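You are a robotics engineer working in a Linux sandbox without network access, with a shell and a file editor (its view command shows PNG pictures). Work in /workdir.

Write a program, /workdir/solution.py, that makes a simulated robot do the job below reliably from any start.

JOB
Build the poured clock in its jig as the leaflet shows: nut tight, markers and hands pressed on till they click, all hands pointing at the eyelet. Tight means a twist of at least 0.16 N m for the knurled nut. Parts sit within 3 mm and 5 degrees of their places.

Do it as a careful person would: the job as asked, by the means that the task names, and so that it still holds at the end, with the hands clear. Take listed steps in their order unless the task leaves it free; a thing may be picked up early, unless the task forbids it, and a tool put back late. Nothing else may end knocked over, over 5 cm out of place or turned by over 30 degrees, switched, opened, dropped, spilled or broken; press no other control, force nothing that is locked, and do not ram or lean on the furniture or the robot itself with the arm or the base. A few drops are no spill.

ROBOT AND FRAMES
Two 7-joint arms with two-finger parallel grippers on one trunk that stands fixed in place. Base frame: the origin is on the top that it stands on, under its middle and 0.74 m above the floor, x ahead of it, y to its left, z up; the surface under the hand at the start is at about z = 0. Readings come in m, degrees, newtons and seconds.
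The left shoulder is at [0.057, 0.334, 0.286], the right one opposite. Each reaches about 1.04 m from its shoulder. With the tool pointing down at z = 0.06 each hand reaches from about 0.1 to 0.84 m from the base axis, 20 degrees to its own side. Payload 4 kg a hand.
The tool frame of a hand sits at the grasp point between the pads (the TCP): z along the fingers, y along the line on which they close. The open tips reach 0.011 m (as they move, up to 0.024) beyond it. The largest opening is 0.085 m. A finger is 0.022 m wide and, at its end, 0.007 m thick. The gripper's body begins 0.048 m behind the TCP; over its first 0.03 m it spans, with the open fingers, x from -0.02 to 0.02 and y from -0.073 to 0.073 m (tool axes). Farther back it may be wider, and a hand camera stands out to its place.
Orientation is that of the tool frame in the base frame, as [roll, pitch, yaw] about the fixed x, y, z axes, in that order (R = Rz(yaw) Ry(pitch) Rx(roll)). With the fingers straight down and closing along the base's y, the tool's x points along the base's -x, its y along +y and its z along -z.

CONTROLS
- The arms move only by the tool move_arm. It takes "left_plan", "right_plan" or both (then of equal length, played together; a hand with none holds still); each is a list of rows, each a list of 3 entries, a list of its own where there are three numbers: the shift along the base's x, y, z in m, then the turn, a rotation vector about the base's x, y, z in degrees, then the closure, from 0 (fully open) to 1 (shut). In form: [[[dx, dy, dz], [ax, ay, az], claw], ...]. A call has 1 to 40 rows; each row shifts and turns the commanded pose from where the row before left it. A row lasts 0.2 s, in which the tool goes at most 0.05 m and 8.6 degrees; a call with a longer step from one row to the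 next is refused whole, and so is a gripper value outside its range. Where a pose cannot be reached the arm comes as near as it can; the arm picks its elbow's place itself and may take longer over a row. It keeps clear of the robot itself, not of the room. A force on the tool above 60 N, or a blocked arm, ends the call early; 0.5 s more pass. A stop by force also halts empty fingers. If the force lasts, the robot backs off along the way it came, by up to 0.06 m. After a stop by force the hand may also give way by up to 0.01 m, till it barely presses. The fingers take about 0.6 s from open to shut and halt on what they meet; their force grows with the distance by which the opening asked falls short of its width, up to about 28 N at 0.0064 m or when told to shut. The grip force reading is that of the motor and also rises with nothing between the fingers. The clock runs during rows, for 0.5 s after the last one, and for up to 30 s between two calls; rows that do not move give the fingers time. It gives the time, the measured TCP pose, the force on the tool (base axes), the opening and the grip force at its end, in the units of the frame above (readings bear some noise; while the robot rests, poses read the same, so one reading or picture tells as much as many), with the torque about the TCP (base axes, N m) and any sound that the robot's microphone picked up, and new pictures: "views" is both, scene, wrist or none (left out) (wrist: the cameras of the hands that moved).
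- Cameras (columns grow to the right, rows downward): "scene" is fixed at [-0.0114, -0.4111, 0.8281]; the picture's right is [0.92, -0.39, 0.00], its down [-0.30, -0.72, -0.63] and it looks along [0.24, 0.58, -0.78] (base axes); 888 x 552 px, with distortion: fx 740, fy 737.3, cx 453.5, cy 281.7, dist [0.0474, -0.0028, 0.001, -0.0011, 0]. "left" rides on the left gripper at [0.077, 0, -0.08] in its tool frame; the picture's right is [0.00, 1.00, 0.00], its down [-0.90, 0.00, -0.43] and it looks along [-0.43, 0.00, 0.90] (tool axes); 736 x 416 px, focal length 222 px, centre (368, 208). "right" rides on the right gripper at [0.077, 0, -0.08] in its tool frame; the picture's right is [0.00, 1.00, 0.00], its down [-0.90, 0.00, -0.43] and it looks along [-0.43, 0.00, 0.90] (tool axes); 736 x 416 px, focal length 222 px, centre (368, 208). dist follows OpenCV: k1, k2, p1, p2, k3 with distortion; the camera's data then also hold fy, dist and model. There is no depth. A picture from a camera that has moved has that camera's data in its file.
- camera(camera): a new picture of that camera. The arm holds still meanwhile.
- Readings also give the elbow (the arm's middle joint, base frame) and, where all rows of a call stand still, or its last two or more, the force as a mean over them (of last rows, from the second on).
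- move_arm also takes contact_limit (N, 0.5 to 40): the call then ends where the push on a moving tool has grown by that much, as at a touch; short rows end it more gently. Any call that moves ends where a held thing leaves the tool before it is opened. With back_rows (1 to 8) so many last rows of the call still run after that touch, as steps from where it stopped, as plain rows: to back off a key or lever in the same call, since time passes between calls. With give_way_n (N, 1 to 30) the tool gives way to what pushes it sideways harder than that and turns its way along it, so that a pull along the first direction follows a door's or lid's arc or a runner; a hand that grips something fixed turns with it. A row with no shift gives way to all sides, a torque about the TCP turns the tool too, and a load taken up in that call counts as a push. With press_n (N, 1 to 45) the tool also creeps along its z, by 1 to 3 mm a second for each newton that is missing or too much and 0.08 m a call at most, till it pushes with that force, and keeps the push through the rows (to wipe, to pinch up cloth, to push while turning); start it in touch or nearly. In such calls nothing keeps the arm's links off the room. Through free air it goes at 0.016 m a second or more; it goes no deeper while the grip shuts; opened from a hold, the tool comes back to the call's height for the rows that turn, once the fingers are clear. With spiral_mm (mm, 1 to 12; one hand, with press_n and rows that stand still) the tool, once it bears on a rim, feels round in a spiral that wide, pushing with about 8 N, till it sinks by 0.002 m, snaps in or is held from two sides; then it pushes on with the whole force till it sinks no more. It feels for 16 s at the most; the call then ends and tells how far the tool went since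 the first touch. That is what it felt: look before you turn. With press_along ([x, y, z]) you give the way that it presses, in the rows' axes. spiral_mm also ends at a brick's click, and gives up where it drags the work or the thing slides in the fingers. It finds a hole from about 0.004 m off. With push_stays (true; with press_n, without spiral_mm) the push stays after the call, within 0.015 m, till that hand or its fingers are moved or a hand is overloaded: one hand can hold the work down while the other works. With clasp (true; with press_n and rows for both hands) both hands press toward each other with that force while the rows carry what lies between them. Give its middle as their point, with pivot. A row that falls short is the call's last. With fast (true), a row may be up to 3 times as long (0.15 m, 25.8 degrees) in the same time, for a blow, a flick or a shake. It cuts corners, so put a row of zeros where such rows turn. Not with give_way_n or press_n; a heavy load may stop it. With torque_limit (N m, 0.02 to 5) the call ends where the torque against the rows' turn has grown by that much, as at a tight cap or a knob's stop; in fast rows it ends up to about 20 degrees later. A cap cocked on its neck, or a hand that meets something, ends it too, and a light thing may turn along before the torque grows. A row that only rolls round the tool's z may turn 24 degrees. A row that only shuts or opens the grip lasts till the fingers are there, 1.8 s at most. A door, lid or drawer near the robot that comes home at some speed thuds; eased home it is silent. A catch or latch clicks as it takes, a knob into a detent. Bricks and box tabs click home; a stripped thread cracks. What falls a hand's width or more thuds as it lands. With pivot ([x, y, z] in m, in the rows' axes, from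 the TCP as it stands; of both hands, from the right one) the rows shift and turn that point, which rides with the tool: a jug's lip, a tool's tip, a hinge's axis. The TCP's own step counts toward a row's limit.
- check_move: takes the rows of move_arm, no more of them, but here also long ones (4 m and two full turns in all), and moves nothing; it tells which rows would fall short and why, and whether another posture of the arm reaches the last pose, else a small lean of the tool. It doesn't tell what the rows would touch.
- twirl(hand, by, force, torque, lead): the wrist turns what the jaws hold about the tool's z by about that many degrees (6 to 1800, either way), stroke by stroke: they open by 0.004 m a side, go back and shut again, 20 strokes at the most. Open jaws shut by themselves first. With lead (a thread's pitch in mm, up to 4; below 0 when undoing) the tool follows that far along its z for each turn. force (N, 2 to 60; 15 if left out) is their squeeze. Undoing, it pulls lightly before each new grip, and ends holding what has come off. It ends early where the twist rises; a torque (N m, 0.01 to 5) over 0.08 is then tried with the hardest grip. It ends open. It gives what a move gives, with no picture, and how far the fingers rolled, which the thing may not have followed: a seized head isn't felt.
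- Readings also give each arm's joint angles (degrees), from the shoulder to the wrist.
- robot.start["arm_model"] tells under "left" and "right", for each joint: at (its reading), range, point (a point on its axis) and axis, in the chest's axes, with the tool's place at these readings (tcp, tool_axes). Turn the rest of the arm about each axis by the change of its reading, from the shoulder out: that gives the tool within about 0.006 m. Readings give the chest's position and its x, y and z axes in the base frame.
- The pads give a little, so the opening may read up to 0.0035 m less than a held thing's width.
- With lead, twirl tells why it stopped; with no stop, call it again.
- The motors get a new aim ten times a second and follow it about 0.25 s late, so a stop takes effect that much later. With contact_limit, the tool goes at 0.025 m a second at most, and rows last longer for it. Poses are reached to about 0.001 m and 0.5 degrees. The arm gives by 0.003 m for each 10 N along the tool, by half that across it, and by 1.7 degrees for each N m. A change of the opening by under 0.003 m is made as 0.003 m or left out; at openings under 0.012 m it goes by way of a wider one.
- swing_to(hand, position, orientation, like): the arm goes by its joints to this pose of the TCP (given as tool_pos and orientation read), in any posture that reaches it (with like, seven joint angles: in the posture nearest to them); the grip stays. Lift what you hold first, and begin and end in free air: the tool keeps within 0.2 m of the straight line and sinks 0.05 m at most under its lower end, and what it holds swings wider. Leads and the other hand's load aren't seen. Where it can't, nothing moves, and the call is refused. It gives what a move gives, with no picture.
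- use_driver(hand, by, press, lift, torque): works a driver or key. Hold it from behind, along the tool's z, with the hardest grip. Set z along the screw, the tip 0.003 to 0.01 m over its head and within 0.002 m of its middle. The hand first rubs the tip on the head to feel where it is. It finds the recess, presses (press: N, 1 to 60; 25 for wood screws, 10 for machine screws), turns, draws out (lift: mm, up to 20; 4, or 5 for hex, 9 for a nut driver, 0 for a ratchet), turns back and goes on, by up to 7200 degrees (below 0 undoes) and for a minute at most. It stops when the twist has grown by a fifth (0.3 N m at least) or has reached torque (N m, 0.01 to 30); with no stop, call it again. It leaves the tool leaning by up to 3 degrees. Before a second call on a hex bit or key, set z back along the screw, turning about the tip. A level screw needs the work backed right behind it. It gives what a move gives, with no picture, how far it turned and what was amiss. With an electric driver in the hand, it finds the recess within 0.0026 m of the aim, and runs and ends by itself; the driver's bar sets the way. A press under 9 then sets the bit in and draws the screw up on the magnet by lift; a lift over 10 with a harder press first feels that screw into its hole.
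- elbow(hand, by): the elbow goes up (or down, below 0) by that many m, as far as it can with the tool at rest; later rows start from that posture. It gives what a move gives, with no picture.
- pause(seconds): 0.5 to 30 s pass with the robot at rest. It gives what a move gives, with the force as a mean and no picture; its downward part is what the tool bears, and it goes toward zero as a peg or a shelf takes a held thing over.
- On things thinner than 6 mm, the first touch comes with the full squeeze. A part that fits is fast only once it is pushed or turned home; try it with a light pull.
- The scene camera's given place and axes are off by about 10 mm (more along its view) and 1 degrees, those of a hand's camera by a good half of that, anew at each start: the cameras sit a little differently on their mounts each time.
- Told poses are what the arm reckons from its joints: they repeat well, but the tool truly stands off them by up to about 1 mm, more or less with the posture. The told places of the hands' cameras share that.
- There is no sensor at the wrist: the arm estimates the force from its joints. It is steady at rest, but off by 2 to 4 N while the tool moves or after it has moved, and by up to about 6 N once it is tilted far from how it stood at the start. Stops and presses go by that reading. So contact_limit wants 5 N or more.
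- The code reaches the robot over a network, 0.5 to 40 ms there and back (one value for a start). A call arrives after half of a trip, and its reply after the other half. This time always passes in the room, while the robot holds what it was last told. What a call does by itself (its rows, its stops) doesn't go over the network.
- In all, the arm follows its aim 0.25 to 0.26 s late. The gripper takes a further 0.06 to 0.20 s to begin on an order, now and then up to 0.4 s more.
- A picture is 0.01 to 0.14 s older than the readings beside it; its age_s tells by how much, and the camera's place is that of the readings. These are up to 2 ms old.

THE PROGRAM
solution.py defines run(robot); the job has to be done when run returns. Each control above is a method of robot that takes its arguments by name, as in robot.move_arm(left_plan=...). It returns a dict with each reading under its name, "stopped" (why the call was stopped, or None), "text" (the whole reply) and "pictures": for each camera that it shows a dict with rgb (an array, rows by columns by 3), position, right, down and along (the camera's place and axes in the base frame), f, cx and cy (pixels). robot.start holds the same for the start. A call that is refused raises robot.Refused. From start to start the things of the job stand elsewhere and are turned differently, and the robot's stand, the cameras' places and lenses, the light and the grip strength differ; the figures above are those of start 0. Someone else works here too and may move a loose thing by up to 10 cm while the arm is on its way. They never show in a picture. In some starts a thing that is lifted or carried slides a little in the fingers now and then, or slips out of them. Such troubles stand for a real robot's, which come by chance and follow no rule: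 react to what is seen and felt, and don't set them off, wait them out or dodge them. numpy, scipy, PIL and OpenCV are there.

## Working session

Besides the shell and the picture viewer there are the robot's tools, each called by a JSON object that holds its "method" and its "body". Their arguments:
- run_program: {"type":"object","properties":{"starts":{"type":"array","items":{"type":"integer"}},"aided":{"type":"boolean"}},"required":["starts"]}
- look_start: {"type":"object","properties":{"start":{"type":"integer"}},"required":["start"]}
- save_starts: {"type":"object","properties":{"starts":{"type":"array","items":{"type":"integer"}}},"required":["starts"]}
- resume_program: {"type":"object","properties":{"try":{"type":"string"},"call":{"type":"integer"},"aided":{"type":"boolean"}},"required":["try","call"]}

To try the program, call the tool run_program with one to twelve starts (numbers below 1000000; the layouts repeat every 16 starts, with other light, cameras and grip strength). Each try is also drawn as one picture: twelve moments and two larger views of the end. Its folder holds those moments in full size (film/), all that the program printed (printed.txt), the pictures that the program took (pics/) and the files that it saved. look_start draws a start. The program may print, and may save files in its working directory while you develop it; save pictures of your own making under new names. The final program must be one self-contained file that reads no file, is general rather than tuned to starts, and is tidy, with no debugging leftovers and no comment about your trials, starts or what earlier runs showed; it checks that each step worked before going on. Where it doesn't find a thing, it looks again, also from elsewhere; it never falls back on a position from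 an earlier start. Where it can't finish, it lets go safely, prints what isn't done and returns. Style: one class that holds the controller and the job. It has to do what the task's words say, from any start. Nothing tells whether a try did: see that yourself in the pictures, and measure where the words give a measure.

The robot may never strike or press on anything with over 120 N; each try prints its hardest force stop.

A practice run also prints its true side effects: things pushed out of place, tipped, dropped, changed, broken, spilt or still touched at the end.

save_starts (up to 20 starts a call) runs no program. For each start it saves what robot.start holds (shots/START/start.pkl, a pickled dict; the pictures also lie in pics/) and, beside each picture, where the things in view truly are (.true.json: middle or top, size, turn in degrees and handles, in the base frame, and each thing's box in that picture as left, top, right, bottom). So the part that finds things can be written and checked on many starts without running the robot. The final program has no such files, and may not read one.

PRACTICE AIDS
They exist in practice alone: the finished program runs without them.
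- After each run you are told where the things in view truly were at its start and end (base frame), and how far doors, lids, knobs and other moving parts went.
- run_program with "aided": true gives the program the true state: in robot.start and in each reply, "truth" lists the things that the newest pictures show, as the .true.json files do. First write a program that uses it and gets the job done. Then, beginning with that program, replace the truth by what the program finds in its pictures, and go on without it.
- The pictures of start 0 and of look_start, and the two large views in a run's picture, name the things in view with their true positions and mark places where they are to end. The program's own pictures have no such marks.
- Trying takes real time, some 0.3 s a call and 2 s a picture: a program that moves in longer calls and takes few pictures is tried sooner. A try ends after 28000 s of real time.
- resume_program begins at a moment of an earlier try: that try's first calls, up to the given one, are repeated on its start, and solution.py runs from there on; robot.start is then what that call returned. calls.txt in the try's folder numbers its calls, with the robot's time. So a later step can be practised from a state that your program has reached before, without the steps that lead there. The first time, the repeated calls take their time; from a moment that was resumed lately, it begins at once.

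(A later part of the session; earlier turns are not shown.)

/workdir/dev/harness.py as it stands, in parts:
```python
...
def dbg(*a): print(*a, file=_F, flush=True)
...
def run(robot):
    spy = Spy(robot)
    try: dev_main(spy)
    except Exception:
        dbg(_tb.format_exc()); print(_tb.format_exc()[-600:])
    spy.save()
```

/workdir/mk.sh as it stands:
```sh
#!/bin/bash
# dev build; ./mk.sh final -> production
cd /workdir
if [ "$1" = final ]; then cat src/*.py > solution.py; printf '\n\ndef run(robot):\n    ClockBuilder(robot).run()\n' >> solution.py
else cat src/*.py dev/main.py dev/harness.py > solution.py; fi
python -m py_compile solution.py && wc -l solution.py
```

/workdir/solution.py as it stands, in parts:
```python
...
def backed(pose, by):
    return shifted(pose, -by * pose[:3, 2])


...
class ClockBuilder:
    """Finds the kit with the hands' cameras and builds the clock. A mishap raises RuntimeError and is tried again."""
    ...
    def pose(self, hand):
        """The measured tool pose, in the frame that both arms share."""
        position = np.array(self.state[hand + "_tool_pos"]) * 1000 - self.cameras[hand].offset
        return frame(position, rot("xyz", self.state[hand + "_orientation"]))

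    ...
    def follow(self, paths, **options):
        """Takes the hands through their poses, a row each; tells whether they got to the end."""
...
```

{"method": "run_program", "body": {"starts": [0,7], "aided": true}}

```text
start 0: the program ran to its end; ended at 103 s after 85 calls; force stops 0; side effects: none; picture: runs/021_start0/film.png
truly, at the start (base frame, m): clock movement middle [0.476, 0.229, 0.027], turned 13.0 degrees; poured clock face middle [0.26, 0.285, 0.048], turned -99.0 degrees; rubber washer middle [0.43, -0.066, 0.018], turned -113.0 degrees; steel washer middle [0.409, -0.113, 0.017], turned -113.0 degrees; large hour marker middle [0.147, 0.091, 0.008], turned 172.0 degrees; small hour marker middle [0.28, -0.081, 0.016], turned -90.0 degrees; small hour marker middle [0.191, -0.129, 0.008], turned -71.0 degrees; large hour marker middle [0.182, 0.0, 0.008], turned 153.0 degrees; small hour marker middle [0.359, -0.009, 0.008], turned 158.0 degrees; small hour marker middle [0.242, -0.081, 0.016], turned -90.0 degrees; large hour marker middle [0.092, -0.01, 0.008], turned -142.0 degrees; small hour marker middle [0.318, -0.157, 0.016], turned -90.0 degrees; small hour marker middle [0.145, 0.001, 0.008], turned 3.0 degrees; large hour marker middle [0.318, -0.081, 0.016], turned -90.0 degrees; small hour marker middle [0.121, -0.09, 0.008], turned -78.0 degrees; knurled nut middle [0.388, -0.161, 0.02], turned -113.0 degrees
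truly, at the end (base frame, m): clock movement middle [0.476, 0.229, 0.027], turned 13.0 degrees; poured clock face middle [0.26, 0.285, 0.048], turned -99.0 degrees; rubber washer middle [0.43, -0.066, 0.018], turned -113.0 degrees; steel washer middle [0.409, -0.113, 0.017], turned -113.0 degrees; large hour marker middle [0.147, 0.091, 0.008], turned 172.0 degrees; small hour marker middle [0.28, -0.081, 0.016], turned -90.0 degrees; small hour marker middle [0.191, -0.129, 0.008], turned -71.0 degrees; large hour marker middle [0.182, 0.0, 0.008], turned 153.0 degrees; small hour marker middle [0.359, -0.009, 0.008], turned 158.0 degrees; small hour marker middle [0.242, -0.081, 0.016], turned -90.0 degrees; large hour marker middle [0.092, -0.01, 0.008], turned -142.0 degrees; small hour marker middle [0.318, -0.157, 0.016], turned -90.0 degrees; small hour marker middle [0.145, 0.001, 0.008], turned 3.0 degrees; large hour marker middle [0.318, -0.081, 0.016], turned -90.0 degrees; small hour marker middle [0.121, -0.09, 0.008], turned -78.0 degrees; small hour marker middle [0.175, -0.225, 0.008], turned -42.0 degrees
"solution.py", line 1407, in dev_main
    b.run()
    ~~~~~^^
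  File "solution.py", line 1340, in run
    self.attempt(*steps[0][1:])
    ~~~~~~~~~~~~^^^^^^^^^^^^^^^
  File "solution.py", line 1147, in attempt
    return step(*arguments)
  File "solution.py", line 1402, in g
    if i in (1, 2, 4, 5, 7, 19): _pk.dump({k: v for k, v in b.__dict__.items() if k != 'robot'}, open('state%d.pkl' % i, 'wb'))
                                 ~~~~~~~~^^^^^^^^^^^^^^^^^^^^^^^^^^^^^^^^^^^^^^^^^^^^^^^^^^^^^^^^^^^^^^^^^^^^^^^^^^^^^^^^^^^^^^
AttributeError: Can't get local object 'dev_main.<locals>.<lambda>'

start 7: the program ran to its end; ended at 99 s after 85 calls; force stops 0; side effects: none; picture: runs/021_start7/film.png
truly, at the start (base frame, m): clock movement middle [0.505, 0.306, 0.027], turned -66.0 degrees; poured clock face middle [0.245, 0.224, 0.048], turned -86.0 degrees; rubber washer middle [0.454, -0.163, 0.018], turned -88.0 degrees; steel washer middle [0.456, -0.215, 0.017], turned -88.0 degrees; large hour marker middle [0.211, -0.131, 0.008], turned -90.0 degrees; small hour marker middle [0.164, -0.074, 0.008], turned -75.0 degrees; small hour marker middle [0.318, -0.219, 0.016], turned -90.0 degrees; large hour marker middle [0.242, -0.257, 0.016], turned -90.0 degrees; small hour marker middle [0.379, -0.093, 0.008], turned -173.0 degrees; small hour marker middle [0.242, -0.181, 0.016], turned -90.0 degrees; large hour marker middle [0.28, -0.219, 0.016], turned -90.0 degrees; small hour marker middle [0.318, -0.257, 0.016], turned -90.0 degrees; small hour marker middle [0.306, -0.095, 0.008], turned 7.0 degrees; large hour marker middle [0.35, -0.161, 0.008], turned 87.0 degrees; small hour marker middle [0.242, -0.219, 0.016], turned -90.0 degrees; knurled nut middle [0.458, -0.267, 0.02],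 turned -88.0 degrees
truly, at the end (base frame, m): clock movement middle [0.505, 0.306, 0.027], turned -66.0 degrees; poured clock face middle [0.245, 0.224, 0.048], turned -86.0 degrees; rubber washer middle [0.454, -0.163, 0.018], turned -88.0 degrees; steel washer middle [0.456, -0.215, 0.017], turned -88.0 degrees; large hour marker middle [0.211, -0.131, 0.008], turned -90.0 degrees; small hour marker middle [0.164, -0.074, 0.008], turned -75.0 degrees; small hour marker middle [0.318, -0.219, 0.016], turned -90.0 degrees; large hour marker middle [0.242, -0.257, 0.016], turned -90.0 degrees; small hour marker middle [0.379, -0.093, 0.008], turned -173.0 degrees; small hour marker middle [0.242, -0.181, 0.016], turned -90.0 degrees; large hour marker middle [0.28, -0.219, 0.016], turned -90.0 degrees; small hour marker middle [0.318, -0.257, 0.016], turned -90.0 degrees; small hour marker middle [0.306, -0.095, 0.008], turned 7.0 degrees; large hour marker middle [0.35, -0.161, 0.008], turned 87.0 degrees; small hour marker middle [0.242, -0.219, 0.016], turned -90.0 degrees; small hour marker middle [0.104, -0.174, 0.008], turned -56.0 degrees
"solution.py", line 1407, in dev_main
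    b.run()
    ~~~~~^^
  File "solution.py", line 1340, in run
    self.attempt(*steps[0][1:])
    ~~~~~~~~~~~~^^^^^^^^^^^^^^^
  File "solution.py", line 1147, in attempt
    return step(*arguments)
  File "solution.py", line 1402, in g
    if i in (1, 2, 4, 5, 7, 19): _pk.dump({k: v for k, v in b.__dict__.items() if k != 'robot'}, open('state%d.pkl' % i, 'wb'))
                                 ~~~~~~~~^^^^^^^^^^^^^^^^^^^^^^^^^^^^^^^^^^^^^^^^^^^^^^^^^^^^^^^^^^^^^^^^^^^^^^^^^^^^^^^^^^^^^^
AttributeError: Can't get local object 'dev_main.<locals>.<lambda>'
```

```bash
cd /workdir && sed -i "s/if k != 'robot'}, open('state/if k not in ('robot', 'steps')}, open('state/" dev/main.py && ./mk.sh && grep -v '^#' runs/021_start0/dbg.txt | cut -c1-200 | grep -v over | head -50; grep -c check runs/021_start0/dbg.txt
```

```text
1447 solution.py
==== step 0 finding the kit after call 0 t=0
  * ident jig [314.5 101.4   0. ] ax[-0. -0.  1.] yaw-0.1 q0.61 tilt 0.0
  * ident jig [ 613.6 -392.9   -0. ] ax[-0. -0.  1.] yaw70.4 q0.33 tilt 0.0
  * ident jig [ 633. -548.   -0.] ax[ 0. -0.  1.] yaw55.4 q0.33 tilt 0.0
  * ident jig [314.3 100.3   1.6] ax[ 0. -0.  1.] yaw0.0 q0.92 tilt 0.0
  * ident jig [315.1  99.4   0.3] ax[ 0. -0.  1.] yaw-0.0 q0.94 tilt 0.0
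  * ident face [259.7 284.6  45. ] ax[-0.  0.  1.] yaw-8.8 q0.74 tilt 0.0
  * jig jig [314.3 100.3   0. ] ax[ 0. -0.  1.] yaw0.0 q0.61 leaflet 547 {'left': (array([ 0.9, -0.8,  0.3]), array([4.9, 4.7, 1.4])), 'right': (array([0. , 0. , 1.6]), array([-6. ,  5.6, -5.9]))}
  * stock face [259.7 284.6  45. ] ax[-0.  0.  1.] yaw-8.8 q0.74
  * stock movement [475.8 229.6   0. ] ax[-0.  0.  1.] yaw13.3 q0.54
  * stock nut [ 387.4 -160.7   16. ] ax[-0. -0.  1.] yaw-0.1 q0.67
  * stock rubber washer [428.4 -65.5  16. ] ax[-0. -0.  1.] yaw0.0 q0.69
  * stock steel washer [ 408.  -113.1   16. ] ax[-0.  0.  1.] yaw0.0 q0.81
  * stock hour hand [435.9 148.6  14. ] ax[0. 0. 1.] yaw1.5 q0.67
  * stock minute hand [437.3 102.9  14. ] ax[ 0. -0.  1.] yaw1.2 q0.79
  * stock second hand [438.6  56.8  14. ] ax[-0. -0.  1.] yaw1.3 q0.76
  * stock large marker [146.4  90.4  10. ] ax[-0. -0.  1.] yaw0.0 q0.71
  * stock large marker [91.5 -9.7 10. ] ax[-0.  0.  1.] yaw-0.0 q0.67
  * stock large marker [318.1 -80.5  19. ] ax[-0.  0.  1.] yaw0.1 q0.65
  * stock large marker [181.4  -0.8  10. ] ax[ 0. -0.  1.] yaw0.3 q0.65
  * stock small marker [ 317.  -156.9   19. ] ax[-0. -0.  1.] yaw-0.2 q0.63
  * stock small marker [144.1   0.2  10. ] ax[-0. -0.  1.] yaw-0.2 q0.60
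  * stock small marker [357.8  -8.2  10. ] ax[-0.  0.  1.] yaw-0.4 q0.57
  * stock small marker [ 190.8 -129.5   10. ] ax[ 0. -0.  1.] yaw-0.1 q0.58
  * stock small marker [120.9 -89.   10. ] ax[-0. -0.  1.] yaw-0.2 q0.58
  * stock small marker [ 175.  -225.2   10. ] ax[-0. -0.  1.] yaw0.0 q0.56
  * stock small marker [278.9 -81.3  19. ] ax[ 0. -0.  1.] yaw0.1 q0.52
  * stock small marker [241. -81.  19.] ax[-0. -0.  1.] yaw0.2 q0.50
==== step 1 standing the markers up after call 85 t=103
Traceback (most recent call last):
  File "solution.py", line 1444, in run
    try: dev_main(spy)
         ~~~~~~~~^^^^^
  File "solution.py", line 1407, in dev_main
    b.run()
    ~~~~~^^
  File "solution.py", line 1340, in run
    self.attempt(*steps[0][1:])
    ~~~~~~~~~~~~^^^^^^^^^^^^^^^
  File "solution.py", line 1147, in attempt
    return step(*arguments)
  File "solution.py", line 1402, in g
    if i in (1, 2, 4, 5, 7, 19): _pk.dump({k: v for k, v in b.__dict__.items() if k != 'robot'}, open('state%d.pkl' % i, 'wb'))
                                 ~~~~~~~~^^^^^^^^^^^^^^^^^^^^^^^^^^^^^^^^^^^^^^^^^^^^^^^^^^^^^^^^^^^^^^^^^^^^^^^^^^^^^^^^^^^^^^
AttributeError: Can't get local object 'dev_main.<locals>.<lambda>'

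!!! "solution.py", line 1407, in dev_main
    b.run()
    ~~~~~^^
  File "solution.py", line 1340, in run
0
```

{"method": "run_program", "body": {"starts": [0,7], "aided": true}}

```text
start 0: the program ran to its end; ended at 641 s after 417 calls; force stops 0; side effects: clock marker is still touched; picture: runs/022_start0/film.png
truly, at the start (base frame, m): clock movement middle [0.476, 0.229, 0.027], turned 13.0 degrees; poured clock face middle [0.26, 0.285, 0.048], turned -99.0 degrees; rubber washer middle [0.43, -0.066, 0.018], turned -113.0 degrees; steel washer middle [0.409, -0.113, 0.017], turned -113.0 degrees; large hour marker middle [0.147, 0.091, 0.008], turned 172.0 degrees; small hour marker middle [0.28, -0.081, 0.016], turned -90.0 degrees; small hour marker middle [0.191, -0.129, 0.008], turned -71.0 degrees; large hour marker middle [0.182, 0.0, 0.008], turned 153.0 degrees; small hour marker middle [0.359, -0.009, 0.008], turned 158.0 degrees; small hour marker middle [0.242, -0.081, 0.016], turned -90.0 degrees; large hour marker middle [0.092, -0.01, 0.008], turned -142.0 degrees; small hour marker middle [0.318, -0.157, 0.016], turned -90.0 degrees; small hour marker middle [0.145, 0.001, 0.008], turned 3.0 degrees; large hour marker middle [0.318, -0.081, 0.016], turned -90.0 degrees; small hour marker middle [0.121, -0.09, 0.008], turned -78.0 degrees; knurled nut middle [0.388, -0.161, 0.02], turned -113.0 degrees
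truly, at the end (base frame, m): clock movement middle [0.315, 0.099, 0.055], turned 90.0 degrees; poured clock face middle [0.315, 0.099, 0.05], turned -89.0 degrees; steel washer middle [0.316, 0.1, 0.054], turned -142.0 degrees; large hour marker middle [0.377, -0.484, 0.232], turned 80.0 degrees; small hour marker middle [0.28, -0.081, 0.016], turned -90.0 degrees; small hour marker middle [0.191, -0.129, 0.008], turned -71.0 degrees; large hour marker middle [0.389, 0.1, 0.055], turned -164.0 degrees; small hour marker middle [0.359, -0.009, 0.008], turned 158.0 degrees; small hour marker middle [0.242, -0.081, 0.016], turned -90.0 degrees; large hour marker middle [0.092, -0.01, 0.008], turned -142.0 degrees; small hour marker middle [0.318, -0.157, 0.016], turned -90.0 degrees; small hour marker middle [0.145, 0.001, 0.008], turned 3.0 degrees; large hour marker middle [0.318, -0.081, 0.016], turned -90.0 degrees; small hour marker middle [0.121, -0.09, 0.008], turned -78.0 degrees; knurled nut middle [0.315, 0.099, 0.058], turned -151.0 degrees; hour hand middle [0.458, 0.149, 0.017], turned -89.0 degrees
Trying again: the large marker does not click.
Trying again: the large marker does not click.
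Trying again: the large marker does not click.
Trying again: the large marker does not click.
Trying again: the large marker does not click.
Gave up: the large marker does not click. Not done: marker 3, marker 6, marker 9, marker 1, marker 2, marker 4, marker 5, marker 7, marker 8, marker 10, marker 11, hour hand, minute hand, second hand.

start 7: the program ran to its end; ended at 714 s after 449 calls; force stops 0; side effects: clock marker is still touched; picture: runs/022_start7/film.png
truly, at the start (base frame, m): clock movement middle [0.505, 0.306, 0.027], turned -66.0 degrees; poured clock face middle [0.245, 0.224, 0.048], turned -86.0 degrees; rubber washer middle [0.454, -0.163, 0.018], turned -88.0 degrees; steel washer middle [0.456, -0.215, 0.017], turned -88.0 degrees; large hour marker middle [0.211, -0.131, 0.008], turned -90.0 degrees; small hour marker middle [0.164, -0.074, 0.008], turned -75.0 degrees; small hour marker middle [0.318, -0.219, 0.016], turned -90.0 degrees; large hour marker middle [0.242, -0.257, 0.016], turned -90.0 degrees; small hour marker middle [0.379, -0.093, 0.008], turned -173.0 degrees; small hour marker middle [0.242, -0.181, 0.016], turned -90.0 degrees; large hour marker middle [0.28, -0.219, 0.016], turned -90.0 degrees; small hour marker middle [0.318, -0.257, 0.016], turned -90.0 degrees; small hour marker middle [0.306, -0.095, 0.008], turned 7.0 degrees; large hour marker middle [0.35, -0.161, 0.008], turned 87.0 degrees; small hour marker middle [0.242, -0.219, 0.016], turned -90.0 degrees; knurled nut middle [0.458, -0.267, 0.02], turned -88.0 degrees
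truly, at the end (base frame, m): clock movement middle [0.314, 0.0, 0.055], turned -90.0 degrees; poured clock face middle [0.315, -0.001, 0.05], turned -89.0 degrees; steel washer middle [0.314, 0.0, 0.054], turned -58.0 degrees; large hour marker middle [0.461, 0.118, 0.008], turned -124.0 degrees; small hour marker middle [0.164, -0.074, 0.008], turned -75.0 degrees; small hour marker middle [0.318, -0.219, 0.016], turned -90.0 degrees; large hour marker middle [0.242, -0.257, 0.016], turned -90.0 degrees; small hour marker middle [0.379, -0.093, 0.008], turned -173.0 degrees; small hour marker middle [0.242, -0.181, 0.016], turned -90.0 degrees; large hour marker middle [0.28, -0.219, 0.016], turned -90.0 degrees; small hour marker middle [0.318, -0.257, 0.016], turned -90.0 degrees; small hour marker middle [0.16, 0.0, 0.008], turned 9.0 degrees; large hour marker middle [0.327, 0.478, 0.233], turned 162.0 degrees; small hour marker middle [0.242, -0.219, 0.016], turned -90.0 degrees; small hour marker middle [0.104, -0.174, 0.008], turned -56.0 degrees; knurled nut middle [0.314, 0.0, 0.058], turned -74.0 degrees
Trying again: the small marker left the fingers.
Trying again: the large marker does not click.
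Trying again: the large marker does not click.
Trying again: the large marker does not click.
Trying again: the large marker does not click.
Gave up: the large marker does not click. Not done: marker 12, marker 3, marker 6, marker 9, marker 1, marker 2, marker 4, marker 5, marker 7, marker 8, marker 10, marker 11, hour hand, minute hand, second hand.
```

```bash
cd /workdir; awk '/==== step 7/{f=1} f' runs/022_start0/dbg.txt | cut -c1-210 | head -64; grep '====' runs/022_start0/dbg.txt
```

```text
==== step 7 marker 12 after call 257 t=365
#259 t367 move_ l [182.2  -0.6  92.3] [-180    0   30] w24.8 F[ 1.2 -1.2  2.5] q[ 87  27  24 122 -18  35 -81]  
  * over left mount [181.6  -0.6  31.7] h-150 lean0 cost0.3
#260 cam l
  * confirm large marker [181.6  -0.6  10. ] ax[ 0. -0.  1.] yaw0.2 q0.65 -> None TRUE [182.   0.   8.] tilt0 yaw153.0
#262 t369 move_ l [181.9  -2.  139.8] [180   0  50] w85.1 F[ 1.2 -1.   0.7] q[  96   21   34  119  -17   44 -102]  
  * over left  [181.6  -0.6 140. ] h-130 lean0 cost0.2
#263 cam l
#265 t372 move_ l [182.2  -1.3 140.2] [-180    0  -30] w85.1 F[ 0.4 -0.4  2.9] q[ 80  20  14 118  -6  43 -33]  
  * over left  [181.6  -0.6 140. ] h-210 lean0 cost0.2
#266 cam l
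#268 t375 move_ l [182.2  -2.1 140.6] [-180    0 -110] w85.1 F[-0.1 -2.   2.1] q[ 65  20  -6 118   3  43  37]  
  * over left  [181.6  -0.6 140. ] h70 lean0 cost0.5
#269 cam l
#271 t377 move_ l [182.6  -1.5 140.6] [180   0 170] w85.1 F[-0.4 -0.5  1.2] q[ 49  22 -26 117  14  44 106]  
  * over left  [181.6  -0.6 140. ] h-10 lean0 cost0.6
#272 cam l
  * seek large marker [181.1  -0.6  10. ] ax[-0. -0.  1.] yaw0.1 q0.69 TRUE [182.   0.   8.] tilt0 yaw153.0
#274 t380 move_ l [180.9  -1.8  92.1] [-180    0  165] w24.8 F[ 1.  -1.3  1.8] q[ 52  28 -24 121  20  35 105]  
  * over left mount [181.1  -0.6  31.7] h-15 lean0 cost0.3
#275 cam l
  * confirm large marker [181.1  -0.6  10. ] ax[-0. -0.  1.] yaw0.1 q0.69 -> (array([-0.5,  0.5, -0. ]), np.float64(0.63)) TRUE [182.   0.   8.] tilt0 yaw153.0
#276 t380 move_ l [181.7  -0.9  53.5] [180   0 165] w24.8 F[ 0.5 -1.6  2.7] q[ 55  33 -20 123  24  28 102]  
#277 t382 move_ l [181.3  -1.1  31. ] [-180    0  165] w24.8 F[ 1.1 -1.3  2.4] q[ 57  36 -17 124  26  24  99] {'contact_limit': 6} 
#278 t383 move_ l [181.3  -0.9  32. ] [-180    0  165] w15.5 F[ 1.4 -0.7  2.3] q[ 57  36 -18 124  26  24 100]  
#279 t385 move_ l [182.   -1.1  92. ] [-180    0  165] w15.5 F[-0.3 -1.7  0.8] q[ 51  28 -25 121  21  35 104]  
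#281 t388 move_ l [389.1 100.1 102.6] [-180    0 -154] w15.5 F[ 0.4 -1.8  2.4] q[ 25  30 -13 112  10  40 109]  
  * over left  [388.8 101.6  78.8] h26 lean0 cost0.2
#282 cam l
  * held large marker d [ 0.4 -0.  -0. ] dyaw -0.0 q0.36 at [388.2 101.   79.1] TRUE [390. 100.  78.] tilt0 yaw-165.0
  * lineup shift [-0.1 -0.4] meas-aim [-0.2 -0.2 -0.2]
#283 t389 move_ l [388.9 100.1  86.4] [ 180    0 -154] w15.5 F[ 1.9 -0.7  3.3] q[ 26  32 -13 112  11  38 108]  
#284 t390 move_ l [388.9 100.2  80.9] [ 180    0 -154] w15.5 F[ 1.3 -2.1  3.9] q[ 26  32 -13 113  12  36 108] {'contact_limit': 6.0} ['stopped in row 4 (left hand): the force on the tool changed by as much as w
  * short 1.9 () False
#285 t392 move_ l [389.  100.1  80.9] [-180    0 -154] w15.5 F[ 1.4 -0.8  4.6] q[ 26  32 -13 113  12  36 107] {'contact_limit': 16} ['stopped in row 3 (left hand): the force on the tool changed by as much as wa
  * short 1.9 (16,) False
#286 t408 move_ l [388.4 100.1  80.7] [-180    0 -154] w15.5 F[ 2.4 -2.6 11. ] q[ 25  32 -15 113  14  36 106] {'press_n': 20, 'spiral_mm': 2} ['the left tool went since the first touch: [-0.0007, 0.0, -0.0001]'
!!! Trying again: the large marker does not click.
#287 t410 move_ l [385.6 102.2 127.1] [-180    0 -154] w15.5 F[ 0.7 -1.  -0.7] q[ 22  27 -17 111  11  44 108]  
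#289 t412 move_ l [441.5  -1.1  71.1] [-180    0 -135] w15.5 F[ 1.2 -1.4  1.4] q[ 35  42 -10  92  10  46  86]  
  * over left  [440.2   0.2  30.8] h45 lean0 cost-2.7
#290 t413 move_ l [441.2  -0.2  38.6] [ 180    0 -135] w15.5 F[ 0.5 -0.6  1.7] q[ 35  46 -10  93  11  42  85]  
#291 t415 move_ l [441.1  -1.   31.9] [ 180    0 -135] w15.5 F[ 0.5 -1.9  2.9] q[ 35  46 -10  94  11  41  85] {'contact_limit': 5} ['stopped in row 6 (left hand): the force on the tool changed by as much as was
#292 t416 move_ l [441.1  -1.   31.8] [ 180    0 -135] w24.8 F[ 0.7 -2.   2.4] q[ 35  46 -10  94  11  41  85]  
#293 t417 move_ l [441.2  -0.7  92. ] [ 180    0 -135] w24.8 F[ 1.  -2.2  0.7] q[ 34  41 -11  91  10  49  86]  
#295 t419 move_ l [441.   -1.3  92. ] [-180    0 -135] w24.8 F[ 1.3 -2.6  1.3] q[ 34  40 -12  91  10  49  86]  
  * over left mount [440.    0.   31.7] h45 lean0 cost0.0
#296 cam l
  * confirm large marker [440.  -0.  10.] ax[ 0. -0.  1.] yaw59.9 q0.00 -> (array([ 0.7, -0.6,  0. ]), np.float64(0.7)) TRUE [441.   0.   8.] tilt0 yaw-147.0
#297 t420 move_ l [441.5  -1.5  53.7] [-180    0 -135] w24.8 F[ 1.4 -2.4  1.4] q[ 34  44 -11  93  11  44  85]  
#298 t422 move_ l [441.5  -1.9  31.3] [-180    0 -135] w24.8 F[ 1.  -1.6  1.4] q[ 34  46 -11  93  12  41  84] {'contact_limit': 6} 
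#299 t422 move_ l [441.5  -1.9  31.5] [ 180    0 -135] w15.5 F[ 0.8 -2.1  2. ] q[ 34  46 -11  93  12  41  85]  
#300 t424 move_ l [441.3  -1.3  92. ] [ 180    0 -135] w15.5 F[ 1.9 -1.4  1.4] q[ 33  41 -13  91  11  49  86]  
#302 t426 move_ l [389.   99.7 102.7] [ 180    0 -153] w15.5 F[ 0.3 -2.   1.3] q[ 22  30 -18 111  13  41 105]  
  * over left  [388.8 101.6  79.1] h27 lean0 cost0.1
#303 cam l
  * held large marker d [-0.2 -0.  -0. ] dyaw -0.0 q0.38 at [388.5 100.9  78.9] TRUE [390. 100.  79.] tilt2 yaw-164.0
  * lineup shift [-1.1 -0.5] meas-aim [-0.3 -0.5 -0.4]
#304 t427 move_ l [387.8 100.3  86.9] [ 180    0 -153] w15.5 F[ 1.5 -0.1  3. ] q[ 22  32 -17 112  14  38 105]  
#305 t429 move_ l [387.8 100.5  80.7] [ 180    0 -153] w15.5 F[ 0.9 -0.7  3.2] q[ 23  33 -17 113  15  37 104] {'contact_limit': 6.0} ['stopped in row 4 (left hand): the force on the tool changed by as much as w
  * short 1.4 () False
#306 t430 move_ l [388.2  99.9  79.4] [-180    0 -153] w15.5 F[ 0.1 -1.2  0.1] q[ 23  33 -17 113  15  36 104] {'contact_limit': 16} ['heard: snap', 'stopped in row 3 (left hand): the force on the tool changed b
  * short 0.1 (16,) True
#307 t431 move_ l [388.3  99.9  79.4] [-180    0 -153] w24.8 F[ 0.2 -1.4  1.2] q[ 23  33 -17 113  15  36 104]  
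==== step 0 finding the kit after call 0 t=0
==== step 1 standing the markers up after call 85 t=101
==== step 2 movement after call 85 t=101
==== step 3 rubber washer after call 100 t=146
==== step 4 face after call 118 t=166
==== step 5 steel washer after call 140 t=196
==== step 6 nut after call 162 t=226
==== step 7 marker 12 after call 257 t=365
==== step 8 marker 3 after call 308 t=432
```

```bash
cd /workdir && for r in 022_start0 022_start7; do awk '/==== step 7/{f=1} f' runs/$r/dbg.txt | grep -E "held|lineup|short|press_n|limit': 16|!!!" | sed -e "s/stopped in row/R/; s/(left hand).*//; s/(right hand).*//; s/ q\[[^]]*\]//" | cut -c1-170 | head -44; echo; done
```

```text
  * held large marker d [ 0.4 -0.  -0. ] dyaw -0.0 q0.36 at [388.2 101.   79.1] TRUE [390. 100.  78.] tilt0 yaw-165.0
  * lineup shift [-0.1 -0.4] meas-aim [-0.2 -0.2 -0.2]
  * short 1.9 () False
#285 t392 move_ l [389.  100.1  80.9] [-180    0 -154] w15.5 F[ 1.4 -0.8  4.6] {'contact_limit': 16} ['R 3 
  * short 1.9 (16,) False
#286 t408 move_ l [388.4 100.1  80.7] [-180    0 -154] w15.5 F[ 2.4 -2.6 11. ] {'press_n': 20, 'spiral_mm': 2} ['the left tool went since the first touch: [-0.0007, 0.0, 
!!! Trying again: the large marker does not click.
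  * held large marker d [-0.2 -0.  -0. ] dyaw -0.0 q0.38 at [388.5 100.9  78.9] TRUE [390. 100.  79.] tilt2 yaw-164.0
  * lineup shift [-1.1 -0.5] meas-aim [-0.3 -0.5 -0.4]
  * short 1.4 () False
#306 t430 move_ l [388.2  99.9  79.4] [-180    0 -153] w15.5 F[ 0.1 -1.2  0.1] {'contact_limit': 16} ['heard: snap', 'R 3 
  * short 0.1 (16,) True
  * held large marker d [ 0.5  0.  -0. ] dyaw 0.0 q0.48 at [316.7  26.   78.5] TRUE [319.  25.  78.] tilt1 yaw153.0
  * lineup shift [-0.1 -1. ] meas-aim [ 0.3 -0.1 -0.6]
  * short 4.9 () True
  * short 5.6 () True
  * short 1.7 () True
#330 t467 move_ r [316.4  26.   80.8] [180   0 162] w15.5 F[-3.5 -3.1 16.4] {'contact_limit': 16} 
  * short 1.2 (16,) False
#331 t483 move_ r [316.8  25.8  81. ] [180   0 161] w15.5 F[-5.6 -1.   8. ] {'press_n': 20, 'spiral_mm': 2} ['the right tool went since the first touch: [0.0003, -0.0002,
!!! Trying again: the large marker does not click.
  * held large marker d [0.7 0.  0. ] dyaw -0.0 q0.58 at [315.5  26.5  79. ] TRUE [317.  26.  79.] tilt1 yaw132.0
  * lineup shift [ 1.1 -1.3] meas-aim [-0.3  0.  -0.3]
  * short 1.0 () False
#351 t505 move_ r [316.9  25.8  80.9] [180   0 142] w15.5 F[-4.7 -0.5 13.1] {'contact_limit': 16} 
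  * short 0.7 (16,) False
#352 t521 move_ r [317.1  25.7  80.9] [180   0 142] w15.5 F[-5.   2.5  9.9] {'press_n': 20, 'spiral_mm': 2} ['the right tool went since the first touch: [0.0002, -0.0001,
!!! Trying again: the large marker does not click.
  * held large marker d [-0.3  0.  -0. ] dyaw 0.0 q0.55 at [316.3  26.1  79.4] TRUE [317.  26.  79.] tilt0 yaw132.0
  * lineup shift [ 0.7 -0.9] meas-aim [-0.3  0.1 -0.1]
  * short 1.1 () False
#372 t543 move_ r [316.7  25.9  81.5] [180   0 142] w15.5 F[-3.3 -1.9 13.8] {'contact_limit': 16} 
  * short 0.9 (16,) False
#373 t560 move_ r [316.8  25.5  81.5] [180   0 141] w15.5 F[-1.5  1.1  9.3] {'press_n': 20, 'spiral_mm': 2} ['the right tool went since the first touch: [0.0001, -0.0004,
!!! Trying again: the large marker does not click.
  * held large marker d [ 1. -0. -0.] dyaw -0.0 q0.46 at [315.8  26.9  79.4] TRUE [317.  26.  78.] tilt1 yaw131.0
  * lineup shift [ 1.2 -1.7] meas-aim [ 0.   0.1 -0.1]
  * short 2.0 () False
#393 t581 move_ r [316.9  25.5  82.3] [180   0 142] w15.5 F[-3.2 -1.1 16.1] {'contact_limit': 16} 
  * short 1.6 (16,) False
#394 t598 move_ r [316.9  25.1  82.4] [179   0 141] w15.5 F[0.8 4.  7.7] {'press_n': 20, 'spiral_mm': 2} ['the right tool went since the first touch: [0.0, -0.0004, 0.000
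!!! Trying again: the large marker does not click.
  * held large marker d [ 0.1 -0.  -0. ] dyaw 0.0 q0.50 at [316.1  26.5  79.1] TRUE [317.  26.  79.] tilt1 yaw131.0
  * lineup shift [ 0.2 -1.2] meas-aim [-0.2  0.2 -0.2]

  * held large marker d [0.6 0.  0. ] dyaw -0.0 q0.34 at [386.5   1.7  79.1] TRUE [388.   1.  79.] tilt0 yaw-110.0
  * lineup shift [0.8 0.3] meas-aim [-0.   0.1 -0.2]
  * short 0.9 () False
#362 t542 move_ l [388.2   1.   79.8] [-180    0 -154] w16.0 F[-1.1  0.3 12.6] {'contact_limit': 16} 
  * short 0.6 (16,) False
#363 t559 move_ l [387.8   0.7  79.9] [-180    0 -155] w16.0 F[2.  2.7 5. ] {'press_n': 20, 'spiral_mm': 2} ['the left tool went since the first touch: [-0.0004, -0.0004,
!!! Trying again: the large marker does not click.
  * held large marker d [-0.2 -0.   0. ] dyaw -0.0 q0.34 at [387.4   2.4  78.8] TRUE [389.   2.  79.] tilt2 yaw-111.0
  * lineup shift [-0.2 -0.1] meas-aim [ 0.1  0.3 -0.4]
  * short 0.5 () False
#383 t580 move_ l [387.9   0.5  79.5] [ 180    0 -154] w16.0 F[-1.4  1.2 12.6] {'contact_limit': 16} 
  * short 0.1 (16,) False
#384 t596 move_ l [387.5  -0.1  79.8] [ 180    0 -155] w16.0 F[1.8 2.6 4.4] {'press_n': 20, 'spiral_mm': 2} ['the left tool went since the first touch: [-0.0004, -0.0007,
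!!! Trying again: the large marker does not click.
  * held large marker d [-0.2  0.   0. ] dyaw 0.0 q0.34 at [387.4   2.1  79.3] TRUE [389.   2.  80.] tilt1 yaw-111.0
  * lineup shift [-0.2 -0.6] meas-aim [ 0.2 -0.1 -0.1]
  * short 0.9 () False
#404 t618 move_ l [387.4   0.5  79.9] [-179    0 -154] w16.0 F[-1.   3.  11.9] {'contact_limit': 16} 
  * short 0.6 (16,) False
#405 t634 move_ l [387.2  -0.1  79.9] [-180    0 -155] w16.0 F[2.3 3.8 5.5] {'press_n': 20, 'spiral_mm': 2} ['the left tool went since the first touch: [-0.0001, -0.0005,
!!! Trying again: the large marker does not click.
  * held large marker d [-0.8 -0.   0. ] dyaw 0.0 q0.35 at [387.3   2.3  79.6] TRUE [388.   2.  80.] tilt1 yaw-111.0
  * lineup shift [-0.8 -0.8] meas-aim [-0.2  0.   0.1]
  * short 0.7 () False
#425 t656 move_ l [386.2  -0.1  79.9] [-180    0 -154] w16.0 F[-1.7  3.6 11.9] {'contact_limit': 16} 
  * short 0.3 (16,) False
#426 t672 move_ l [385.9  -0.2  80.1] [-179    0 -155] w16.0 F[ 4.1 -1.4  7.1] {'press_n': 20, 'spiral_mm': 2} ['the left tool went since the first touch: [-0.0004, 0.0, 
!!! Trying again: the large marker does not click.
  * held large marker d [-0.4  0.   0. ] dyaw -0.0 q0.33 at [387.4   2.6  79.2] TRUE [388.   2.  79.] tilt2 yaw-112.0
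  * lineup shift [-0.2 -0.5] meas-aim [ 0.   0.2 -0.2]
  * short 1.1 () False
#446 t694 move_ l [387.5   0.5  79.6] [-180    0 -154] w16.0 F[ 0.6  3.2 12. ] {'contact_limit': 16} 
  * short 0.7 (16,) False
#447 t710 move_ l [387.3  -0.2  79.5] [-180    1 -155] w16.0 F[2.2 3.3 6.5] {'press_n': 20, 'spiral_mm': 2} ['the left tool went since the first touch: [-0.0005, -0.0007,
!!! Gave up: the large marker does not click. Not done: marker 12, marker 3, marker 6, marker 9, marker 1, marker 2, marker 4, marker 5, marker 7, marker 8, marker 10, ma
```

```bash
cd /workdir && awk '/==== step 1 /{f=1} /==== step 2 /{f=0} f' runs/022_start7/dbg.txt | sed -e "s/stopped in row/R/; s/(left hand).*//; s/(right hand).*//" | cut -c1-190 | head -70; cat dev/m2.py dev/m3.py | head -60
```

```text
==== step 1 standing the markers up after call 85 t=98
#87 t130 move_ l [ 358.3 -160.6   87.5] [180   0 178] w24.9 F[ 0.3  0.2 -1.5] q[ 42  53 -33  74  30  62 103]  
  * over left move [ 358.3 -160.    27.9] h-2 lean0 cost4.5
#88 cam l
  * confirm large marker [ 351.3 -159.7    7.7] ax[ 1. -0.  0.] yaw14.2 q0.74 -> (array([-0.5,  0. ,  0. ]), np.float64(0.7)) TRUE [ 350. -161.    8.] tilt90 yaw87.0
#89 t131 move_ l [ 357.7 -161.    50. ] [180   0 178] w24.9 F[-0.1  0.3 -0.1] q[ 43  56 -32  76  31  57 102]  
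#90 t133 move_ l [ 357.6 -160.7   27.6] [180   0 178] w24.9 F[ 0.6  0.7 -0.2] q[ 43  57 -31  77  32  55 101] {'contact_limit': 6} 
#91 t134 move_ l [ 357.7 -160.8   27.9] [180   0 178] w15.6 F[0.2 0.2 0.1] q[ 43  57 -31  77  32  55 101]  
#92 t135 move_ l [ 357.3 -160.6   87.8] [180   0 178] w15.6 F[-0.6  0.4 -1. ] q[ 42  52 -33  75  30  62 103]  
#94 t139 move_ l [ 380.8 -173.3   67.5] [180   0 -92] w15.6 F[-0.1 -0.1 -1.2] q[ 51  53 -13  70  12  59  27]  
  * over left  [ 380.3 -173.1   27.7] h88 lean0 cost-3.2
#95 t140 move_ l [ 379.8 -173.8   35.8] [180   0 -92] w15.6 F[0.7 0.1 1.5] q[ 51  56 -12  71  12  55  26]  
#96 t142 move_ l [ 379.8 -174.4   27.6] [180   0 -92] w15.6 F[-0.2  2.7  5.2] q[ 51  56 -12  71  13  54  26] {'contact_limit': 5} 
#97 t143 move_ l [ 379.7 -174.3   27.5] [180   0 -92] w24.3 F[ 1.   0.8 -0.2] q[ 51  56 -12  71  13  54  26]  
#98 t144 move_ l [ 380.2 -174.2   85.5] [180   0 -92] w24.3 F[ 0.2 -0.6 -2.7] q[ 51  52 -13  69  12  61  27]  
#100 t149 move_ l [ 199.4 -130.9   87.9] [-180    0 -180] w24.3 F[ 0.8 -0.3 -0.5] q[ 51  43 -35  96  31  50  80]  
  * over left move [ 200.  -130.4   27.9] h0 lean0 cost4.6
#101 cam l
  * confirm large marker [ 207.  -130.4    7.7] ax[-1. -0.  0.] yaw-113.2 q0.67 -> (array([-0.6, -0.1,  0. ]), np.float64(0.61)) TRUE [ 211. -131.    8.] tilt90 yaw-90.0
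#102 t150 move_ l [ 199.6 -130.9   48.9] [ 180    0 -178] w24.3 F[-0.2  0.3  0.2] q[ 53  47 -32  97  33  46  77]  
#103 t152 move_ l [ 199.6 -131.9   27.6] [ 180    0 -178] w24.3 F[-0.7  1.2  0.7] q[ 54  49 -31  98  35  43  76] {'contact_limit': 6} 
#104 t153 move_ l [ 199.6 -131.8   27.4] [ 180    0 -178] w15.6 F[-0.6  1.1  0.7] q[ 54  49 -31  98  35  43  76]  
#105 t154 move_ l [ 199.1 -131.6   87.7] [ 180    0 -178] w15.6 F[-0.2  0.  -0.9] q[ 51  44 -35  96  31  51  79]  
#107 t157 move_ l [113.1 -20.9  67.2] [ 180    0 -178] w15.6 F[ 0.6  1.1 -1. ] q[ 58  34 -32 121  33  34  64]  
  * over left  [113.2 -20.3  27.7] h2 lean0 cost-3.4
#108 t158 move_ l [113.6 -21.2  35.5] [ 180    0 -178] w15.6 F[-1.   0.5  0.1] q[ 61  38 -28 123  37  28  60]  
#109 t160 move_ l [113.3 -21.5  27.3] [ 180    0 -178] w15.6 F[-1.   0.8  0.7] q[ 62  39 -27 123  38  27  59] {'contact_limit': 5} ['R 6 
#110 t161 move_ l [113.3 -21.5  27.3] [ 180    0 -178] w24.3 F[-1.   0.8  0.3] q[ 62  39 -27 123  38  27  59]  
#111 t162 move_ l [113.5 -20.7  87.2] [ 180    0 -178] w24.3 F[1.4 0.1 0.1] q[ 55  32 -36 120  31  37  66]  
#113 t168 move_ l [ 303.9 -100.3   91.4] [-180    0  -90] w21.7 F[-0.2  0.9 -0.2] q[ 51  40 -14  94  12  48  20]  
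  * over left mount [304.3 -99.3  31.8] h90 lean0 cost1.6
#114 cam l
  * confirm small marker [304.3 -93.3  10. ] ax[-0. -0.  1.] yaw0.1 q0.71 -> (array([ 0.1, -1. , -0. ]), np.float64(0.7)) TRUE [306. -95.   8.] tilt0 yaw7.0
#115 t169 move_ l [ 304.2 -101.1   53.1] [180   0 -90] w21.7 F[-0.8  1.1 -0.9] q[ 52  44 -13  95  13  43  19]  
#116 t171 move_ l [ 304.6 -101.2   31.7] [180   0 -90] w21.7 F[ 0.2  1.  -1.1] q[ 52  46 -13  96  14  40  18] {'contact_limit': 6} 
#117 t172 move_ l [ 304.6 -101.2   31.7] [180   0 -90] w12.3 F[ 0.2  1.  -1. ] q[ 52  46 -13  96  14  40  18]  
#118 t173 move_ l [ 304.7 -100.8   91.8] [-180    0  -90] w0.0 F[-0.4  1.   0. ] q[ 51  40 -15  93  12  48  19]  ['R 4 
!!! Trying again: the small marker left the fingers.
#119 t174 move_ l [ 304.1 -100.9  142.7] [180   0 -90] w0.0 F[ 0.9  0.3 -1.9] q[ 50  36 -16  90  11  56  20]  
#121 t177 move_ l [ 304.4 -101.2  139.8] [-180    0  179] w85.1 F[-0.1  0.4 -1. ] q[ 37  41 -40  90  29  60  96]  
  * over left  [304.8 -99.9 140. ] h-0 lean0 cost0.4
#122 cam l
#124 t180 move_ l [ 304.6 -101.1  139.4] [ 180    0 -100] w85.1 F[ 2.5  1.2 -0.6] q[ 48  37 -19  90  14  56  28]  
  * over left  [304.8 -99.9 140. ] h80 lean0 cost0.0
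#125 cam l
#127 t183 move_ l [ 304.8 -101.   139.7] [180   0 -20] w85.1 F[-0.1  0.  -2. ] q[ 61  35   1  91  -1  55 -39]  
  * over left  [304.8 -99.9 140. ] h-200 lean0 cost0.2
#128 cam l
#130 t186 move_ l [ 304.5 -100.7  139.6] [-180    0   60] w85.1 F[ 0.1  1.  -0.6] q[  75   36   24   91  -16   56 -106]  
  * over left  [304.8 -99.9 140. ] h-120 lean0 cost0.6
#131 cam l
  * seek small marker [302.4 -92.5  10. ] ax[-0. -0.  1.] yaw-0.2 q0.63 TRUE [304. -93.   8.] tilt0 yaw9.0
#133 t194 move_ l [ 378.8 -197.3   87. ] [-180    0  -92] w16.0 F[-0.5  0.3 -0.2] q[ 52  54 -14  63  13  64  25]  
  * over left pass [ 379.5 -196.8   28. ] h88 lean0 cost0.5
#134 cam l
  * confirm large marker [ 380.  -180.     7.7] ax[0. 1. 0.] yaw115.5 q0.00 -> (array([-1.7,  0.6,  0. ]), np.float64(0.66)) TRUE [ 380. -182.    8.] tilt90 yaw178.0
#135 t195 move_ l [ 377.  -198.    49.2] [-180    0  -91] w16.0 F[ 1.2  0.7 -0.6] q[ 52  57 -14  65  14  59  24]  
#136 t196 move_ l [ 377.6 -197.8   27.1] [-180    0  -91] w16.0 F[ 0.1 -1.3  1. ] q[ 53  59 -14  66  14  57  24] {'contact_limit': 6} 
#137 t197 move_ l [ 377.5 -197.8   27. ] [-180    0  -91] w6.8 F[-0.2 -0.3 -0.6] q[ 53  58 -14  66  14  57  23]  
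#138 t199 move_ l [ 377.6 -197.2   87.5] [-180    0  -91] w6.8 F[ 1.1 -0.2 -1.3] q[ 52  54 -14  64  13  64  24]  
#140 t204 move_ l [400.3 154.7 219.4] [-180    0   90] w6.8 F[-0.1 -1.5 -0.1] q[  52   17   32  106  -10   60 -106]  
  * over left  [400.1 156.3 219.5] h-90 lean0 cost0.7
#142 t212 move_ r [399.9  66.4 200.5] [  72  -90 -162] w34.0 F[-1.4 -1.5  6.4] q[-32 104 -82 122 164   1 -57]  
  * over right  [400. 117. 200.] h-90 lean90 cost1.7
#143 t213 move_ r [399.8 101.8 199.9] [-50 -90 -40] w34.0 F[-0.9 -1.   6. ] q[-26 106 -85 120 152   5 -46]  
#144 t214 move_ r [400.  116.6 200.2] [-38 -90 -52] w34.0 F[-1.9 -1.9  5.8] q[-24 107 -86 119 152   7 -45] {'contact_limit': 6} 
#145 t215 move_ r [399.7 116.5 200.1] [-32 -90 -58] w16.0 F[-2.5 -2.5  6. ] q[-24 107 -86 119 152   6 -45]  
#146 t216 move_ l [400.5 154.5 219.2] [-180    0   89] w16.0 F[ 0.7 -1.2 -0.7] q[  52   17   32  106  -10   60 -106]  
#147 t217 move_ l [400.4 155.  279.9] [180   0  90] w16.0 F[ 0.4  1.2 -2.8] q[  53   13   32   99   -7   70 -108]  
#149 t220 move_ l [329.7 478.6 258.9] [-180    0   90] w85.1 F[ 0.4  0.7 -1.6] q[ 19   4  52 114  -3  64 -56]  
import sys;sys.path.insert(0,'dev')
from vis import *
W,M=load0();L=W['left'];R=W['right'];o=12
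def sq(h,z,n=14,hy=None):
    hy=hy or h
    c=[(h,hy,z),(-h,hy,z),(-h,-hy,z),(h,-hy,z)];return [seg(c[i],c[i-1],n) for i in range(4)]
def jig(x,v):
    z,ro,ri,zp,po,pi,zb,b,ga,pz,pr,px=x[3:]
    arcs=[circ([0,0,z],r,30,a-75,a+75) for r in(ro,ri) for a in (0,180)]
    ends=[seg([s*ri*np.sin(np.radians(ga)),t*ri*np.cos(np.radians(ga)),z],[s*ro*np.sin(np.radians(ga)),t*ro*np.cos(np.radians(ga)),z],5) for s in(1,-1) for t in(1,-1)]
    return place(arcs+ends+sq(po,zp)+sq(pi,zp)+sq(b,zb,30)+[circ([px,0,pz],pr,12)],*x[:3])
vs=L[o+8:o+12]+L[1:12]
x=fit(vs,jig,[315.5,99.7,0,45.5,80,68,35,34,29,12,81,15,57,2.5,50],reaches=(2,1.5,1,1))
show([L[o+9],L[o+11]],jig,x,240,240,3.6,2,'v/b.png')
x=fit(R[1:11],jig,x,reaches=(2,1.5,1,1))
def cyl(c,r,z0,z1,v,n=6):
    d=np.array(c[:2])-v.p[:2];d/=np.linalg.norm(d);s=np.array([-d[1],d[0]])*r
    return [seg([*(c[:2]+k*s),z0],[*(c[:2]+k*s),z1],n) for k in(1,-1)]
def mov(x,v):
    h,z=x[3:5];c=x[:2]
    A=place(sq(h,z),*x[:3])
    d=c-v.p[:2];a=np.degrees(np.arctan2(d[1],d[0]))
    return join([A]+cyl(c,x[5],18,34,v)+cyl(c,x[6],38,42,v,4)+cyl(c,x[7],45,49,v,4)+[circ([*c,x[8]],x[5],8,a+110,a+250),circ([*c,x[9]],x[6],8,a+110,a+250),circ([*c,x[10]],x[7],6,a+110,a+250),circ([*c,x[11]],1,4,a-60,a+60)])
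x=fit(L[o:o+4],mov,[476,229,13,28,16,4.7,3.5,2,36,44,50,55],reaches=(2,1.5,1,1))
show(L[o+1:o+3],mov,x,100,110,8,2)
import sys;sys.path.insert(0,'dev')
from vis import *
W,M=load0();L=W['left'];R=W['right'];o=12
def hand(x,v):
    z,ro,ri,w,l1,l2,zb,w1=x[3:]
    A=[circ([0,0,z],ro,24,35,325)]+([circ([0,0,z],ri,14)] if ri>0.5 else [])
    for s in(1,-1): A+=[seg([ro+2,s*w,zb],[l1,s*w1,zb],14),seg([l1,s*w1,zb],[l2,0,zb],6)]
    return place(A,*x[:3])
vs=L[o+4:o+8]
def px(u,v,col,row): return np.array([(u-480*col)/2+368-120,(v-400*row)/2+195-100])
X=[]
for nm,a,b,t,t2 in (('h',(376,510),(1560,508),(371,660),(1734,512)),('m',(232,514),(1580,605),(237,710),(1757,609)),('s',(86,517),(1593,663),(107,731),(1753,667))):
    h=tri([(vs[0],px(*a,0,1)),(vs[3],px(*b,3,1))]);t=tri([(vs[0],px(*t,0,1)),(vs[3],px(*t2,3,1))]);print(nm,h,t)
X=[fit(vs,hand,[438.5,149,1,19,9,3.5,4.5,38,50,18,4.5],reaches=(3,2,1.5,1,1)),
fit(vs,hand,[439.5,103,1,19,7.5,2,3.5,52,65,18,3.5],reaches=(3,2,1.5,1,1)),
fit(vs,hand,[440,57,1,22,5.5,0,1.3,60,72,18,1.2],reaches=(3,2,1.5,1,1),free=[0,1,2,3,4,6,9,10])]
show([vs[0],vs[2],vs[3]],lambda x,v:join([hand(x,v) for x in X]),0,230,160,4,2)
def ring(x,v): return join([circ(x[:3],x[3],30),circ(x[:3],x[4],16)])
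vs=R[11:15]
for c in ([430,-66,20,13.5,5.3],[409,-113,19,11.5,5.3],[388,-161,25,11.5,5]):
    fit(vs,ring,c,reaches=(3,2,1.5,1,1))
```

```bash
cd /workdir && grep '====' runs/022_start7/dbg.txt; tail -3 runs/022_start7/calls.txt | cut -c1-150
cat > mk.sh <<'E'
#!/bin/bash
# dev build; ./mk.sh final -> production; ./mk.sh FILE -> dev build plus an experiment file
cd /workdir
if [ "$1" = final ]; then cat src/*.py > solution.py; printf '\n\ndef run(robot):\n    ClockBuilder(robot).run()\n' >> solution.py
else cat src/*.py dev/main.py $1 dev/harness.py > solution.py; fi
python -m py_compile solution.py && wc -l solution.py
E
cat > dev/x1.py <<'E'
def press_home(self, hand, goal):
    self.clicked = False
    start = self.aim[hand]
    for i in range(1, 14):
        self.follow({hand: [backed(start, -i * 1.0)] * 2})
        F = np.array(self.state[hand + '_ft_force'])
        dbg('  * trace', i, self.pose(hand)[:3, 3] - goal[:3, 3], F, self.clicked)
        if self.clicked or F[2] > 34: break
    self.aim[hand] = self.pose(hand)
    self.follow({hand: [self.aim[hand]] * 2})
    if not self.clicked: raise RuntimeError('no click')
ClockBuilder.press_home = press_home
E
echo "022_start7 7" > dev/resume.txt; echo 14 > dev/last.txt; ./mk.sh dev/x1.py
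```

```text
==== step 0 finding the kit after call 0 t=0
==== step 1 standing the markers up after call 85 t=98
==== step 2 movement after call 192 t=294
==== step 3 rubber washer after call 207 t=315
==== step 4 face after call 222 t=332
==== step 5 steel washer after call 242 t=357
==== step 6 nut after call 259 t=378
==== step 7 marker 12 after call 349 t=528
447 710.2 s move_arm
448 710.2 s check_move
449 714.2 s move_arm
1459 solution.py
```

{"method": "resume_program", "body": {"try": "022_start7", "call": 349, "aided": true}}

```text
start 7: the program ran to its end; ended at 723 s after 181 calls; force stops 0; side effects: none; picture: runs/023_start7/film.png
truly, at the start (base frame, m): clock movement middle [0.505, 0.306, 0.027], turned -66.0 degrees; poured clock face middle [0.245, 0.224, 0.048], turned -86.0 degrees; rubber washer middle [0.454, -0.163, 0.018], turned -88.0 degrees; steel washer middle [0.456, -0.215, 0.017], turned -88.0 degrees; large hour marker middle [0.211, -0.131, 0.008], turned -90.0 degrees; small hour marker middle [0.164, -0.074, 0.008], turned -75.0 degrees; small hour marker middle [0.318, -0.219, 0.016], turned -90.0 degrees; large hour marker middle [0.242, -0.257, 0.016], turned -90.0 degrees; small hour marker middle [0.379, -0.093, 0.008], turned -173.0 degrees; small hour marker middle [0.242, -0.181, 0.016], turned -90.0 degrees; large hour marker middle [0.28, -0.219, 0.016], turned -90.0 degrees; small hour marker middle [0.318, -0.257, 0.016], turned -90.0 degrees; small hour marker middle [0.306, -0.095, 0.008], turned 7.0 degrees; large hour marker middle [0.35, -0.161, 0.008], turned 87.0 degrees; small hour marker middle [0.242, -0.219, 0.016], turned -90.0 degrees; knurled nut middle [0.458, -0.267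, 0.02], turned -88.0 degrees
truly, at the end (base frame, m): clock movement middle [0.315, 0.0, 0.055], turned -91.0 degrees; poured clock face middle [0.315, 0.0, 0.05], turned -90.0 degrees; steel washer middle [0.315, 0.0, 0.054], turned -59.0 degrees; large hour marker middle [0.315, -0.074, 0.055], turned -134.0 degrees; small hour marker middle [0.278, -0.065, 0.055], turned -74.0 degrees; small hour marker middle [0.318, -0.219, 0.016], turned -90.0 degrees; large hour marker middle [0.315, 0.074, 0.055], turned -90.0 degrees; small hour marker middle [0.379, -0.037, 0.055], turned -173.0 degrees; small hour marker middle [0.251, -0.037, 0.055], turned -90.0 degrees; large hour marker middle [0.241, 0.0, 0.055], turned -90.0 degrees; small hour marker middle [0.318, -0.257, 0.016], turned -90.0 degrees; small hour marker middle [0.352, -0.064, 0.055], turned 9.0 degrees; large hour marker middle [0.389, 0.0, 0.055], turned -112.0 degrees; small hour marker middle [0.242, -0.219, 0.016], turned -90.0 degrees; small hour marker middle [0.104, -0.174, 0.008], turned -56.0 degrees; knurled nut middle [0.315, 0.0, 0.058], turned -75.0 degrees
The clock is built.
```

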